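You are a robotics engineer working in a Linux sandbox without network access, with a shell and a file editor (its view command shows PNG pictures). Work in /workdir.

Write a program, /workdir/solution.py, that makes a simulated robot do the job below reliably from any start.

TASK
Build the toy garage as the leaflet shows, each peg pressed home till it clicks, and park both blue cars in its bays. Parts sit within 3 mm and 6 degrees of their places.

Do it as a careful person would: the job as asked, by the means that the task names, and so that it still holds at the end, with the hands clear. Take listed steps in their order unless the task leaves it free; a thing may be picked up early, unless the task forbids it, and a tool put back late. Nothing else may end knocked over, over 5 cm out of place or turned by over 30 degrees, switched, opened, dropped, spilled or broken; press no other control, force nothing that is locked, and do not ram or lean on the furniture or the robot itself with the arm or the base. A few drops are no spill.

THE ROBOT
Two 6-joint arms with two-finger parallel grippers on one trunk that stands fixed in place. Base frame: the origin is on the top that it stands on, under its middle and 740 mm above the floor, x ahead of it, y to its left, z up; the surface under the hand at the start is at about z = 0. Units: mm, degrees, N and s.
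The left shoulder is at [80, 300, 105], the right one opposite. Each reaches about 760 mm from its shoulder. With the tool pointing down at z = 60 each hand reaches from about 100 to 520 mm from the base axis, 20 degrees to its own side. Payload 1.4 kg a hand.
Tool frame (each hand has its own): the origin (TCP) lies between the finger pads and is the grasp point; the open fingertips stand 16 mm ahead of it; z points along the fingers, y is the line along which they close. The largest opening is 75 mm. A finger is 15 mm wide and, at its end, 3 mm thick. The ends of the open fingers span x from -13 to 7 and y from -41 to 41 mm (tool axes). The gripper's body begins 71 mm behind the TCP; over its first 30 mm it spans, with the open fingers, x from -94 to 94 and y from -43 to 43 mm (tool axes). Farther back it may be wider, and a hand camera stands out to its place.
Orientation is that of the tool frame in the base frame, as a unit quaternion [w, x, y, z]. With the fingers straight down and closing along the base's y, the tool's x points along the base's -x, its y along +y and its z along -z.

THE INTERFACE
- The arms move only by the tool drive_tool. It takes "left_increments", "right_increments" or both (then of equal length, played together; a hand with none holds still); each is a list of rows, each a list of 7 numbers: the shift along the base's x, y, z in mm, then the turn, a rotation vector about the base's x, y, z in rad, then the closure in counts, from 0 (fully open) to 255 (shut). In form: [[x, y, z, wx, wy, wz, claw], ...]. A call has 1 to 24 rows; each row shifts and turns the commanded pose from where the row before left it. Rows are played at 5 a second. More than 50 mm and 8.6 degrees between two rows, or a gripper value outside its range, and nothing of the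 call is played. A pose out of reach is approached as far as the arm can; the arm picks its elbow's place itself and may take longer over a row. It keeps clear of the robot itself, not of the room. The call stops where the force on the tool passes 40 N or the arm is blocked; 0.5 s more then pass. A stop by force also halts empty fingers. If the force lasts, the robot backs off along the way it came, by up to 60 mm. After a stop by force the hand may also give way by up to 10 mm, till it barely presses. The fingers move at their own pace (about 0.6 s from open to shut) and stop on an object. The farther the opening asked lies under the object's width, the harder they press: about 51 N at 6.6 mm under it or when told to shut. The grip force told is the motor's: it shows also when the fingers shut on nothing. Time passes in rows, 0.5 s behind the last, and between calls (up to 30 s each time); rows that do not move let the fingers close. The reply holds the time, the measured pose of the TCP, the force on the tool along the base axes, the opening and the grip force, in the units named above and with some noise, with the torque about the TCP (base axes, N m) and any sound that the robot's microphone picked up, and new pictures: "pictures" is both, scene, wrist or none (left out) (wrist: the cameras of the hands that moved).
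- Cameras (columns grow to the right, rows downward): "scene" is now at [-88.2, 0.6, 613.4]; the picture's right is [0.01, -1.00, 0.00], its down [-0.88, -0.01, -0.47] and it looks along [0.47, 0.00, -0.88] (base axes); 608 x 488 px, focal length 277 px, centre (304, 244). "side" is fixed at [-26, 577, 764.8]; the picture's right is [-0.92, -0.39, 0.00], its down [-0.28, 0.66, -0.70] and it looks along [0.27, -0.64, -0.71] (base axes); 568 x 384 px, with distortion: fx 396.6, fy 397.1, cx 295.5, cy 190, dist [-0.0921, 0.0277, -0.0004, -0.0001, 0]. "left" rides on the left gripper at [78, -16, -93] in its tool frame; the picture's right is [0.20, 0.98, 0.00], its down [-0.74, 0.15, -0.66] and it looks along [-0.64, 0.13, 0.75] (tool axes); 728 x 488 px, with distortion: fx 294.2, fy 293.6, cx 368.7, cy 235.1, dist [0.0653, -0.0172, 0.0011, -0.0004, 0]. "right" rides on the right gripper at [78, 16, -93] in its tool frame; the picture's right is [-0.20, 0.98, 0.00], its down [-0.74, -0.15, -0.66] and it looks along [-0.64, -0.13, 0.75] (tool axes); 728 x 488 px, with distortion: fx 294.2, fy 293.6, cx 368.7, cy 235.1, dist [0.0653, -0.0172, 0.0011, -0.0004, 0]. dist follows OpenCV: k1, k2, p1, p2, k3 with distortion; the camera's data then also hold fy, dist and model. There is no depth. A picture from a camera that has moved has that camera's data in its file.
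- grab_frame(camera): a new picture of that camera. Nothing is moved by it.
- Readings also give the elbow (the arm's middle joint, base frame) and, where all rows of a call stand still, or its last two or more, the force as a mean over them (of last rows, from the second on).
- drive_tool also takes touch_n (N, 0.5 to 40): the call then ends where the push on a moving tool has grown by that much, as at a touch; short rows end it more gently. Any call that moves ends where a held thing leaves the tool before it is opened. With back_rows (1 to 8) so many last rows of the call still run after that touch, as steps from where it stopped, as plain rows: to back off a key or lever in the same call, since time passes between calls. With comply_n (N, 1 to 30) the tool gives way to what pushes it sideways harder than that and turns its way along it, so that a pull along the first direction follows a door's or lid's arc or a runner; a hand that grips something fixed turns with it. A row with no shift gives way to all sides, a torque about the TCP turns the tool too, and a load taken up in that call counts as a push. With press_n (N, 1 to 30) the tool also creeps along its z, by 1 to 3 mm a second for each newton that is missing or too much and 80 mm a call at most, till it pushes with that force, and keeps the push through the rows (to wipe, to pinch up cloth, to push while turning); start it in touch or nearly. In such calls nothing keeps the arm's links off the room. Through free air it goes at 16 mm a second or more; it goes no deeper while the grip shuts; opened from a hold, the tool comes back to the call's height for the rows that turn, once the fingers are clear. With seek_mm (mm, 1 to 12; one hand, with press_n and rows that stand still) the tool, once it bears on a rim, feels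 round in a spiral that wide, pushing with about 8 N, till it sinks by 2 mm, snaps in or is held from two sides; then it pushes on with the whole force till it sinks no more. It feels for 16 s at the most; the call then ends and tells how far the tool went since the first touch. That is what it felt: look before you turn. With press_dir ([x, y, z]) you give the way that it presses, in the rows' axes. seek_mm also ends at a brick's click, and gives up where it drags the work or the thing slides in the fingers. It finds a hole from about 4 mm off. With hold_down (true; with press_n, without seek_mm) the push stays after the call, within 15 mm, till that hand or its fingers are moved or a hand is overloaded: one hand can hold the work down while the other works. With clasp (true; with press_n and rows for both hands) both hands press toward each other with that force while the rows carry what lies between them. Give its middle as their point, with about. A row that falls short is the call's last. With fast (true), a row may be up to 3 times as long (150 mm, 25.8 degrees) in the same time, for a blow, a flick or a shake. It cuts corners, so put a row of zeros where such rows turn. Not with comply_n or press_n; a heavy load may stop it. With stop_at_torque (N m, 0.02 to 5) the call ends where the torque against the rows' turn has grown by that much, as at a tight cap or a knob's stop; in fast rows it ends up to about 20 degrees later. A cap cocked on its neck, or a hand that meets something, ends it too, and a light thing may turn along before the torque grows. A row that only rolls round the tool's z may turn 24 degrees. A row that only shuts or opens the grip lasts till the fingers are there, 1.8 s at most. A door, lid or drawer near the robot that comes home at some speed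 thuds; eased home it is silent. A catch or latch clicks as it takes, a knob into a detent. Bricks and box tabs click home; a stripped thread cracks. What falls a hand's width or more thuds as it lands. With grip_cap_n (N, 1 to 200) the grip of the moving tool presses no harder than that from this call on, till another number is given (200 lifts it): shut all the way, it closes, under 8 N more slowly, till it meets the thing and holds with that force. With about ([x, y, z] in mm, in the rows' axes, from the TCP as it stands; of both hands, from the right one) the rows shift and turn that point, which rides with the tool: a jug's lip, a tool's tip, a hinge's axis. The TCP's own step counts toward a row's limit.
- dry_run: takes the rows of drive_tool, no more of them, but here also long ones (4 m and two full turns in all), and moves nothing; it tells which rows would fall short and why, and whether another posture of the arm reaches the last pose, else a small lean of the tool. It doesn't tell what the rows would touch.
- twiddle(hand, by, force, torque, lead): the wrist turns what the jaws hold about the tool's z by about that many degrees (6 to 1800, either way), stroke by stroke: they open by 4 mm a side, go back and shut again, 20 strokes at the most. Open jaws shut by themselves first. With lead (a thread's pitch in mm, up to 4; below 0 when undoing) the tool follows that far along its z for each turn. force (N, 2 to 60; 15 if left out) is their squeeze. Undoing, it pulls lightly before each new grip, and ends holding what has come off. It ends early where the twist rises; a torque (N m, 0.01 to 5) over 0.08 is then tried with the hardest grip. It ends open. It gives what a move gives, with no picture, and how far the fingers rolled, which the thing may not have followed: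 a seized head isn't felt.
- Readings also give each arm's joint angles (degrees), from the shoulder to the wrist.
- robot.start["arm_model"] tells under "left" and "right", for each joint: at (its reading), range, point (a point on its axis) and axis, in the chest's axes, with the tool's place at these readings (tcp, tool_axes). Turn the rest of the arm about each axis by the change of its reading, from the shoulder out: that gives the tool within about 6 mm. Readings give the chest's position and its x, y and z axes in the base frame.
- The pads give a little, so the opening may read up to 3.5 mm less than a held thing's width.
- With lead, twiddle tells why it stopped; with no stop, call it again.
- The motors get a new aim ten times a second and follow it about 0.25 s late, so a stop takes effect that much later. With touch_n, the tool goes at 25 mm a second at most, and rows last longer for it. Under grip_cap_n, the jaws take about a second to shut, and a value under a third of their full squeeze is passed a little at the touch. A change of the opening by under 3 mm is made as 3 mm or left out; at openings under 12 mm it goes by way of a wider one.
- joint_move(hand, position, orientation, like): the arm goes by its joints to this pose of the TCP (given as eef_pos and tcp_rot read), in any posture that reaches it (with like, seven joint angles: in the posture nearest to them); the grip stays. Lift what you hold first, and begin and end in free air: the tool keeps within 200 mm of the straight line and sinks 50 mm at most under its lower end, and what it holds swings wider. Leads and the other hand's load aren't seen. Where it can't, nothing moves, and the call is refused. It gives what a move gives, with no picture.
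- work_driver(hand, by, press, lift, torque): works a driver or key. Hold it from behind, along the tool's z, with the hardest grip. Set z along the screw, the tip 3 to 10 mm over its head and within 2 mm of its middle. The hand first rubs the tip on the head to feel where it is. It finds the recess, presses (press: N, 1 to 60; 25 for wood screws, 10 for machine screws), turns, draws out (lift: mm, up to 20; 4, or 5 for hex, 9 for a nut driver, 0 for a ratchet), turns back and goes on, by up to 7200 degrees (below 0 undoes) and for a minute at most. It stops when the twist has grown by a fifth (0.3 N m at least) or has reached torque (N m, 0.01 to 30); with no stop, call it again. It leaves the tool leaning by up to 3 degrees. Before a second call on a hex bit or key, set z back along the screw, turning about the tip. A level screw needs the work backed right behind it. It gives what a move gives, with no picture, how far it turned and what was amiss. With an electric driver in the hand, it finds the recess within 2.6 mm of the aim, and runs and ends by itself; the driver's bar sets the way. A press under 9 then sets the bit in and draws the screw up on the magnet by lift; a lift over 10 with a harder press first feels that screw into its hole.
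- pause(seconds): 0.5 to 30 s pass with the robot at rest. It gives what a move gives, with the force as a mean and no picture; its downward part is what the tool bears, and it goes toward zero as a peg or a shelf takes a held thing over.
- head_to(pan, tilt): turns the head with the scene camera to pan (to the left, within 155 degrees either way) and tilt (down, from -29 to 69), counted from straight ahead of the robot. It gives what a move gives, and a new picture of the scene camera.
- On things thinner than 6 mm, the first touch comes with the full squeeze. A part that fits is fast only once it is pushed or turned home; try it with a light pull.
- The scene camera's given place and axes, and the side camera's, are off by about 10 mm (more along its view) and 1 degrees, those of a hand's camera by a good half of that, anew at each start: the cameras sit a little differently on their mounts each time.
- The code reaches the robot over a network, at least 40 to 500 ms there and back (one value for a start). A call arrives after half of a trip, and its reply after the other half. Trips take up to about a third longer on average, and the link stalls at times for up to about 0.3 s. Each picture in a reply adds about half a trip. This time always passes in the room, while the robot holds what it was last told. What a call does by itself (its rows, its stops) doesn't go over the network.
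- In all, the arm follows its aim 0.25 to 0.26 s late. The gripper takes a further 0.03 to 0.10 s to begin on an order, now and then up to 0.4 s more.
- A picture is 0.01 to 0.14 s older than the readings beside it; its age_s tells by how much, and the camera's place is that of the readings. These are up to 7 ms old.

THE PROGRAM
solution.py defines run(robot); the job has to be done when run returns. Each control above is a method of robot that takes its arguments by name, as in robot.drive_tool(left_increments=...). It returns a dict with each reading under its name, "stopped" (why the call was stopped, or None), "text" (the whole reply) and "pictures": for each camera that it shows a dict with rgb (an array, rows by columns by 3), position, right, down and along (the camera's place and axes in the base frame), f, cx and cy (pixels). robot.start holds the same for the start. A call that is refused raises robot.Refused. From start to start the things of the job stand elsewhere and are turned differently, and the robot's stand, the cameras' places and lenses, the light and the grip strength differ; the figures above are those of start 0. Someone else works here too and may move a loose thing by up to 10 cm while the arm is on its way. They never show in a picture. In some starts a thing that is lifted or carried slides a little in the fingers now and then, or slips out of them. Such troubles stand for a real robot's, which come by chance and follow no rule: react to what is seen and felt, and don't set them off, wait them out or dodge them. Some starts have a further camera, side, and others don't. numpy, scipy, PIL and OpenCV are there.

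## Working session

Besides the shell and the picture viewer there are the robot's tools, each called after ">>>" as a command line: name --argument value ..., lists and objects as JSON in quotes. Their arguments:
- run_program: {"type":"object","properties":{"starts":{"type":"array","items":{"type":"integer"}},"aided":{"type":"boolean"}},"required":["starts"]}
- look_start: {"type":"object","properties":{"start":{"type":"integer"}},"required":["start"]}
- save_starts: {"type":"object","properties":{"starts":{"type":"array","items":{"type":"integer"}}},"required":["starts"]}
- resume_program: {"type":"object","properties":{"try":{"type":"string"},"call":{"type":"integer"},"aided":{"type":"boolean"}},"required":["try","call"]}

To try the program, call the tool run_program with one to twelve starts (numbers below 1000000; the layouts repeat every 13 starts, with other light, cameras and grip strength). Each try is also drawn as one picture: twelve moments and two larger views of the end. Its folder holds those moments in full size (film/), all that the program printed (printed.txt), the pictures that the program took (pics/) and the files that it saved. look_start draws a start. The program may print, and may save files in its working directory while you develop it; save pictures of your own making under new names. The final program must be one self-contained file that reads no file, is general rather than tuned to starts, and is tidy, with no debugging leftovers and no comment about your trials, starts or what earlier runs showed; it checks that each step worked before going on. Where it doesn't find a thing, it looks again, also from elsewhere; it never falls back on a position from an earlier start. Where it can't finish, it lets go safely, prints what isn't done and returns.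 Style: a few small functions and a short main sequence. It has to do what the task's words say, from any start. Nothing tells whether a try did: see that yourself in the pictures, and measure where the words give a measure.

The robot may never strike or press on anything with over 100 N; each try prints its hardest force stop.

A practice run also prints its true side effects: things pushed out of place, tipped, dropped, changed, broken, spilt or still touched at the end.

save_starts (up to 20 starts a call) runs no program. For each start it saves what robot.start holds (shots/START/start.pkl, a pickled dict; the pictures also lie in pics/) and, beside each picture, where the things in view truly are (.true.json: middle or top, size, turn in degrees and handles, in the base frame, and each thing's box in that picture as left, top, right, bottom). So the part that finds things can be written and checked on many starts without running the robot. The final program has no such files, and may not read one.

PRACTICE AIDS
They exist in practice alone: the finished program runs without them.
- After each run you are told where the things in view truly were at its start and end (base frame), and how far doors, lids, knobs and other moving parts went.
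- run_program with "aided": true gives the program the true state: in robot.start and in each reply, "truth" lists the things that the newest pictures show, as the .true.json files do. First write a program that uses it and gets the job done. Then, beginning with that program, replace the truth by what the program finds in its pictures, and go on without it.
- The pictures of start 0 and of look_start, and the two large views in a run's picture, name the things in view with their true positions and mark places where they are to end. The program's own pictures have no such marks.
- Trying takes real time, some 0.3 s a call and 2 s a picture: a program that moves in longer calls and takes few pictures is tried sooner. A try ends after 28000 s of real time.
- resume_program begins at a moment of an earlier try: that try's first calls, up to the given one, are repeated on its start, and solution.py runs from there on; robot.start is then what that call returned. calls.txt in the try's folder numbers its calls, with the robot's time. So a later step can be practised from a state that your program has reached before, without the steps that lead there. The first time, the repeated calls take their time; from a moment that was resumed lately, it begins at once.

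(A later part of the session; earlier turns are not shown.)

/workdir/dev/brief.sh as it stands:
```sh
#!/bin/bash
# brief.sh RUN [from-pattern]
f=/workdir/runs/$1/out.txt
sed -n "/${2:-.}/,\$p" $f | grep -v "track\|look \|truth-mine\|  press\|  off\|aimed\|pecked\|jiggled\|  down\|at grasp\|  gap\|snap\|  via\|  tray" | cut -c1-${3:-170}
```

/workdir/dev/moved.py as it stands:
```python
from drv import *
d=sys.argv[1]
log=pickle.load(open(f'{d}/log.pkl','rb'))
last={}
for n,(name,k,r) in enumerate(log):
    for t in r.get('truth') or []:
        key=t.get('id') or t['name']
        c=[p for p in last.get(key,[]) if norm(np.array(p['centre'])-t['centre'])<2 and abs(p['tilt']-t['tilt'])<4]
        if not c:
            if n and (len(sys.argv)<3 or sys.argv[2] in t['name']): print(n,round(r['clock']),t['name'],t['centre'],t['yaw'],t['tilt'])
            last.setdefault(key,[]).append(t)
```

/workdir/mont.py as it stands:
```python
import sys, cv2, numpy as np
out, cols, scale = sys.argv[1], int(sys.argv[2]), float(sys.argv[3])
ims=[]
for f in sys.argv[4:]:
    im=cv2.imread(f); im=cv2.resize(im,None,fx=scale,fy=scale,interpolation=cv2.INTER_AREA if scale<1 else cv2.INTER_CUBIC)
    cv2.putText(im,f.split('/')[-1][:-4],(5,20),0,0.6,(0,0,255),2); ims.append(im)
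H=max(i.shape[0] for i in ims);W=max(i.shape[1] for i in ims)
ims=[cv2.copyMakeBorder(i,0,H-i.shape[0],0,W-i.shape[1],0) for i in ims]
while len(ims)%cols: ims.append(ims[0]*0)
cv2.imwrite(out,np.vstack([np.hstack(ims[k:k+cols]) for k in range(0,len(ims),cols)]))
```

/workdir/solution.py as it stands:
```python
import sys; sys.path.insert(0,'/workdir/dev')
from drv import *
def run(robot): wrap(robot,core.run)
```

View /workdir/runs/022_start13/film.png

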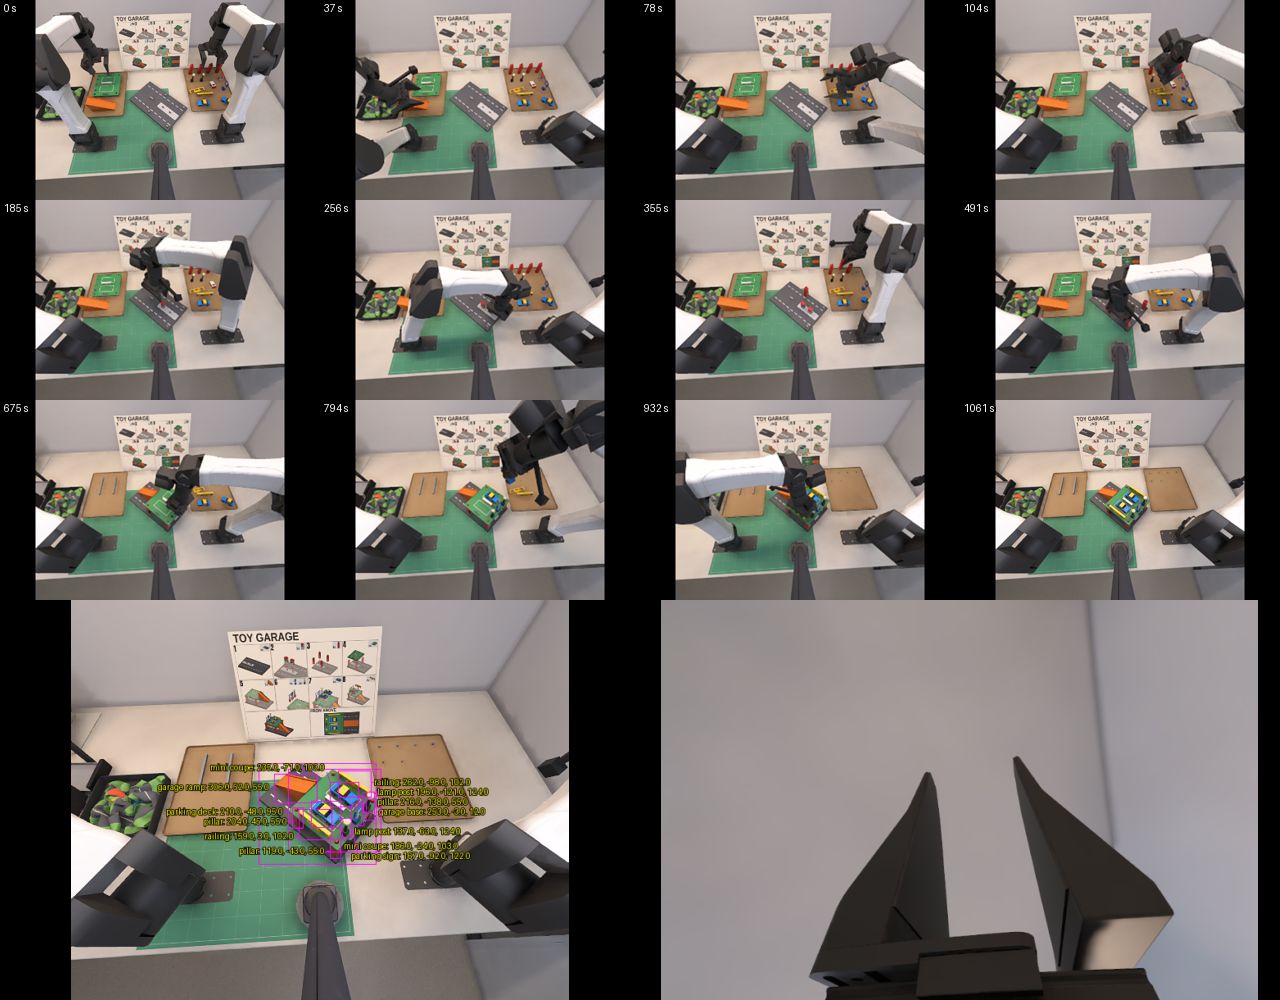

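```bash
cd /workdir; for s in 1 2 6 8 10 13; do echo "== $s"; sed -n '/checkpoint.*deck/,$p' runs/022_start$s/out.txt | grep -v "track\|truth" | head -13 | grep "look\|seat" | tail -3 | cut -c1-200; done
```

```text
== 1
seat left [ 0.26  0.06 -0.96] [   3.     -0.17   24.18 -177.66    0.07   23.82]
    [495] look left [-4.58  1.03 -0.59 -0.02 -0.06  0.22] base:0.00/0 pillar:1.00/8 pillar:0.00/0 pillar:0.00/0 pump:0.00/0 pump:0.00/0 slid [-0.54 -0.21 -0.38 -0.63  0.27  0.05]
    [498] look left [ 0.18 -0.41 -0.35 -0.05  0.02 -0.02] base:0.00/0 pillar:1.00/1 pillar:0.00/0 pillar:0.00/0 pump:0.00/0 pump:0.00/0 slid [-0.54 -0.18 -0.42 -0.54  0.27  0.  ]
== 2
    [411] look left [0 0 0 0 0 0]  slid [ 2.78 -0.23  1.14 -0.06  0.42 -0.11]
seat left [ 0.    0.01 -1.  ] [  -2.77   -0.23   26.16 -179.94    0.17    0.66]
    [414] look left [0. 0. 0. 0. 0. 0.] base:0.00/0 pillar:0.00/0 pillar:0.00/0 pillar:0.00/0 pump:0.00/0 pump:0.00/0 pillar:0.00/0 slid [ 2.7  -0.2   1.34  0.02  0.43 -0.19]
== 6
    [414] look left [0 0 0 0 0 0]  slid [ 1.18  0.09  1.87  0.43  0.36 -0.13]
seat left [ 0.01 -0.01 -1.  ] [  1.17  -0.1   26.88   0.2  179.64   0.67]
    [417] look left [0. 0. 0. 0. 0. 0.] base:0.00/0 pillar:0.00/0 pillar:0.00/0 pillar:0.00/0 pillar:0.00/0 pump:0.00/0 pump:0.00/0 slid [ 1.21  0.15  1.87  0.39  0.32 -0.13]
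== 8
    [460] look left [0 0 0 0 0 0]  slid [-0.44 -0.2   0.45 -0.15  0.31  0.11]
seat left [ 0. -0. -1.] [   0.44   -0.2    25.45 -179.85   -0.17    0.49]
    [463] look left [0. 0. 0. 0. 0. 0.] base:0.00/0 pillar:0.00/0 pillar:0.00/0 pump:0.00/0 pillar:0.00/0 pillar:0.00/0 pump:0.00/0 slid [-0.13 -0.23  0.05 -0.25  0.43  0.04]
== 10
    [501] look left [0 0 0 0 0 0]  slid [ 3.22 -0.18  4.03  0.18  0.21  0.32]
seat left [ 0. -0. -1.] [ -3.21  -0.18  29.04 179.81   0.51  -0.33]
    [504] look left [-6.63  4.54 -2.41 -0.32 -0.47  0.51] base:0.00/0 pillar:0.00/6 pillar:0.00/0 pillar:0.00/0 pillar:0.00/0 pump:0.00/0 pump:0.00/0 slid [ 3.17 -0.03  3.85  0.25  0.42  0.23]
== 13
seat left [-0.17 -0.17 -0.97] [   3.85    0.18   25.62   -0.05 -165.9     0.09]
    [354] look left [ 0.22 -0.21  0.28  0.08  0.04  0.04] base:1.00/13 pillar:0.00/0 pillar:0.00/0 pillar:0.00/0 pillar:0.00/0 pump:0.00/0 pump:0.00/0 slid [ 0.9  -0.11  1.19 -0.03  0.91 -0.03]
    [357] look left [ 0.29  0.15 -1.22  0.11 -0.13 -0.06] base:1.00/7 pillar:0.00/0 pillar:0.00/0 pillar:0.00/0 pillar:0.00/0 pump:0.00/0 pump:0.00/0 slid [ 0.89 -0.12  1.18 -0.03  0.93 -0.03]
```

```bash
cd /workdir; python mont.py tmp/a.png 3 0.75 runs/022_start1/v0498.jpg runs/022_start2/v0414.jpg runs/022_start10/v0504.jpg runs/022_start13/v0357.jpg runs/018_start9/v0237.jpg runs/018_start9/v0239.jpg
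```

```text
(no output)
```

View /workdir/tmp/a.png

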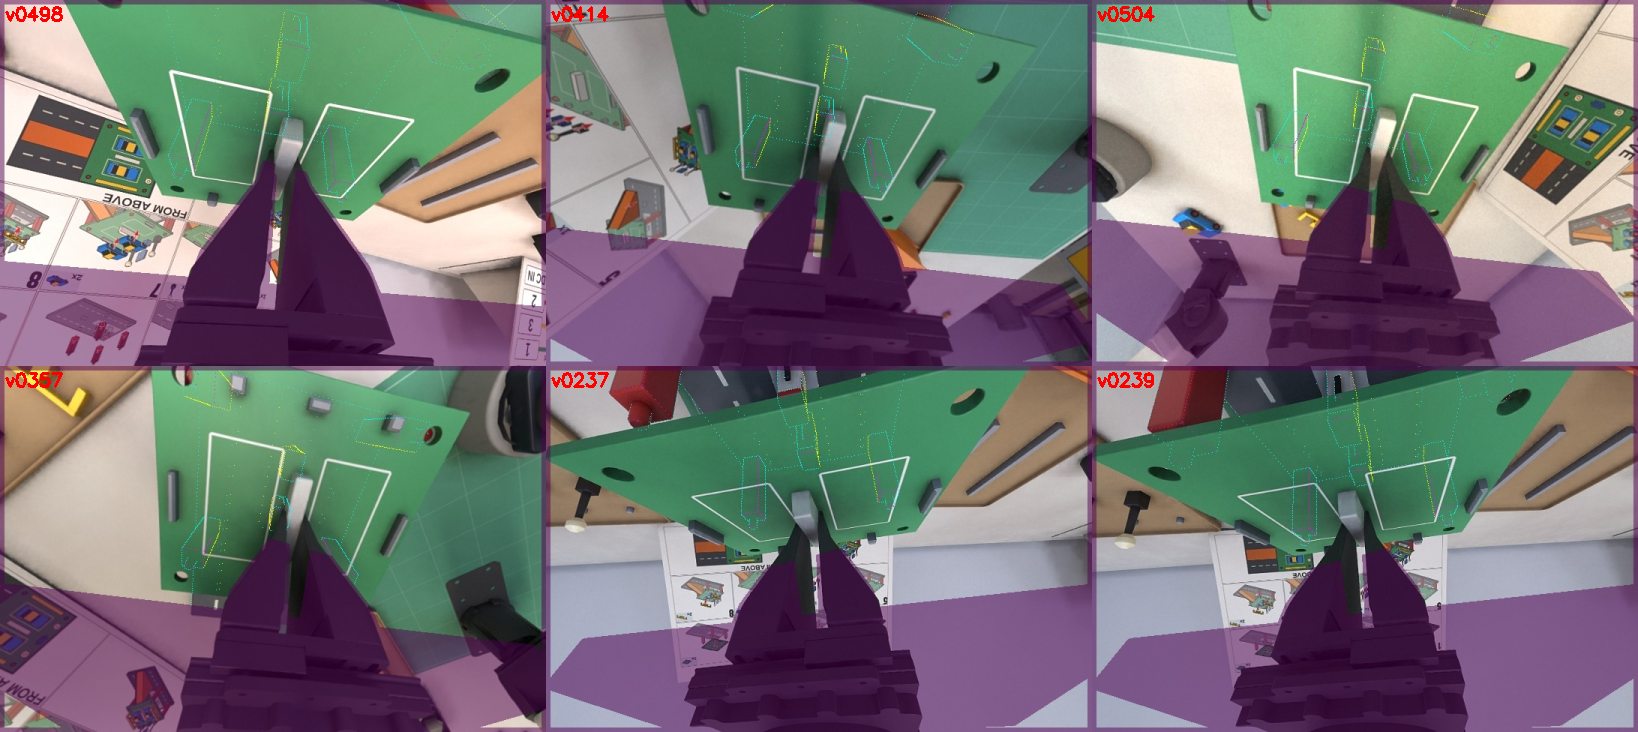

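```bash
cd /workdir; for s in 1 8 10 11; do echo "== $s"; grep -v truth-mine runs/022_start$s/out.txt | grep -B5 -A3 "a pump is not" | cut -c1-190; (cd dev; python moved.py ../runs/022_start$s pump | head -6); done
```

```text
== 1
    [80] look right [ 2.18  0.33  0.73 -0.09  0.36  0.05] pillar:1.00/62 pillar:1.00/54 pillar:1.00/54 sign:1.00/83 railing:0.96/181 pump:0.99/102 lamp:1.00/109 lamp:0.98/119 tray:0.98/53
      track pump 77 [0.84 0.84 0.94]
    [83] look right [-0.1   0.27  0.38 -0.27 -0.03 -0.24] pillar:1.00/44 pillar:1.00/48 pillar:1.00/50 sign:0.98/65 railing:0.97/169 pump:0.84/89 lamp:1.00/80 lamp:0.97/116 tray:1.00/38
  at grasp [-0.46  0.79  0.23  0.   -0.17  0.22] [-2.7 -1.6 -0.1]
  gap 25.9 22 [-2.2 -0.9 -1. ]
a pump is not where it was
  search [ 380.   -117.16   15.  ] 1 {'pump': 1} 0
  search [ 394.2  -128.39   12.54] 1 {'pump': 1} 1
== checkpoint 99 pump cpu 50 clock 198.7
111 217 fuel pump [390.0, -130.0, 12.0] 114.0 89
113 219 fuel pump [387.0, -132.0, 44.0] 114.0 90
116 226 fuel pump [245.0, 59.0, 150.0] -151.0 66
123 236 fuel pump [247.0, 58.0, 149.0] -151.0 66
139 259 fuel pump [405.0, 230.0, 75.0] -161.0 1
142 262 fuel pump [402.0, 234.0, 52.0] -162.0 0
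== 8
    [91] look right [ 1.64 -1.02  0.79 -0.38  0.27  0.17] car:0.80/109 car:0.70/99 sign:0.96/152 pump:1.00/120 lamp:1.00/72 tray:0.98/54
      track pump 76 [0.88 0.88 0.92]
    [94] look right [-0.05  0.42  0.01 -0.08  0.03 -0.18] car:0.88/110 car:0.77/60 sign:1.00/129 pump:0.88/101 lamp:1.00/36 tray:0.97/38
  at grasp [-0.45 -0.01 -0.22  0.4  -0.22 -0.89] [ 0.3 -0.4 -0.2]
  gap 25.6 22 [0.3 0.9 0. ]
a pump is not where it was
  search [ 340.   -141.32   15.  ] 1 {'pump': 1} 0
  search [ 325.11 -130.47   12.09] 1 {'pump': 1} 1
== checkpoint 111 pump cpu 45 clock 217.7
122 233 fuel pump [336.0, -134.0, 13.0] 95.0 88
124 235 fuel pump [334.0, -135.0, 47.0] 95.0 88
127 241 fuel pump [245.0, 10.0, 154.0] 141.0 73
148 270 fuel pump [376.0, 193.0, 62.0] 161.0 2
151 273 fuel pump [379.0, 204.0, 46.0] 161.0 1
153 275 fuel pump [379.0, 203.0, 49.0] 161.0 0
== 10
    [81] look right [ 1.55 -0.69  1.33 -0.57  0.32  0.02] pillar:0.95/76 pillar:1.00/43 pillar:1.00/16 sign:1.00/154 railing:0.89/66 pump:0.94/120 pump:0.99/104 lamp:0.99/102 tray:0.97/40
      track pump 158 [0.72 0.7  0.45]
    [84] look right [ 0.14 -0.4   0.05 -0.02 -0.05 -0.05] pillar:1.00/52 pillar:1.00/43 pillar:1.00/11 sign:1.00/133 railing:0.87/55 pump:0.98/83 pump:0.72/101 lamp:0.99/98 tray:0.91/33
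  at grasp [ 2.36 -2.8  -1.29  0.28  0.52 -0.59] [-3.5 -1.8  5.5]
  gap 25.7 22 [-2.1 -1.5  4.1]
a pump is not where it was
  search [ 380.   -133.22   15.  ] 1 {'pump': 1} 0
  search [ 420.   -213.22   15.  ] 1 {'pump': 1} 0
== checkpoint 102 pump cpu 46 clock 205.2
--
    [106] look right [ 2.15 -1.11  1.24 -0.54  0.4   0.09] pillar:0.96/80 pillar:1.00/37 pillar:1.00/23 sign:1.00/154 railing:0.97/65 pump:0.96/117 lamp:1.00/104 tray:0.95/39 pump:0.99/104
      track pump 161 [0.54 0.87 0.42]
    [109] look right [-0.03  0.06  0.01 -0.16 -0.04  0.01] pillar:1.00/51 pillar:1.00/45 pillar:1.00/11 sign:1.00/134 railing:0.92/61 pump:0.94/71 lamp:1.00/98 tray:1.00/32 pump:0.87/101
  at grasp [-6.09  5.1   1.16 -0.23 -1.18  0.42] [0.8 0.1 0.7]
  gap 25.7 22 [0.6 1.1 0.9]
a pump is not where it was
  search [ 380.   -133.22   15.  ] 1 {'pump': 1} 0
  search [ 420.   -213.22   15.  ] 1 {'pump': 1} 0
== checkpoint 129 pump cpu 50 clock 244.8
117 226 fuel pump [378.0, -142.0, 12.0] 84.0 89
118 227 fuel pump [378.0, -139.0, 12.0] 84.0 89
144 267 fuel pump [377.0, -142.0, 45.0] 84.0 90
147 274 fuel pump [256.0, 90.0, 154.0] -141.0 64
148 275 fuel pump [255.0, 91.0, 156.0] -140.0 63
157 288 fuel pump [264.0, 86.0, 153.0] -141.0 65
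== 11
  tray [ 358.89 -512.74   -0.     -0.04   -0.    179.79] [0.75 0.75 0.81 0.81 0.66 0.52 0.71 0.58]
== checkpoint 82 pump cpu 31 clock 190.7
pick pump [ 369.28 -542.83   13.03] right 309 [ 0.17  0.2  -0.97]
      track pump 90 [0.01 0.01 0.01]
    [86] look right [ 0.27 -0.66  0.66 -0.18  0.38  0.05] pillar:1.00/116 pillar:1.00/50 sign:1.00/15 railing:0.92/151 pump:0.01/106 lamp:1.00/121 tray:0.92/39
a pump is not where it was
  search [ 380.   -548.71   15.  ] 1 {'pump': 1} 0
  search [ 340.   -468.71   15.  ] 1 {'pump': 1} 0
== checkpoint 94 pump cpu 50 clock 236.9
85 219 fuel pump [346.0, -536.0, 12.0] 146.0 89
86 220 fuel pump [295.0, -543.0, 12.0] 149.0 89
110 264 fuel pump [293.0, -541.0, 45.0] 149.0 89
113 272 fuel pump [380.0, -95.0, 189.0] 21.0 101
128 295 fuel pump [381.0, -94.0, 186.0] 21.0 102
135 310 fuel pump [368.0, -65.0, 222.0] 7.0 89
```

```bash
cd /workdir; ls; wc -l src/*; cat build.py
```

```text
build.py
dev
mont.py
pics
runs
shots
solution.py
src
start0
tmp
   85 src/a_geom.py
  203 src/b_parts.py
  199 src/c_arm.py
  269 src/d_view.py
  131 src/e_find.py
  149 src/f_room.py
  150 src/g_plan.py
  181 src/h_survey.py
  372 src/i_skills.py
   77 src/j_main.py
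 1816 total
import glob,sys,re
src=''.join(open(f).read() for f in sorted(glob.glob('/workdir/src/?_*.py')))
open('/workdir/dev/core.py','w').write(src)
if len(sys.argv)>1:
    out=''.join(l for l in src.splitlines(True) if not l.rstrip().endswith('#dbg'))
    open('/workdir/solution.py' if sys.argv[1]=='x' else sys.argv[1],'w').write(out.rstrip()+'\n')
```

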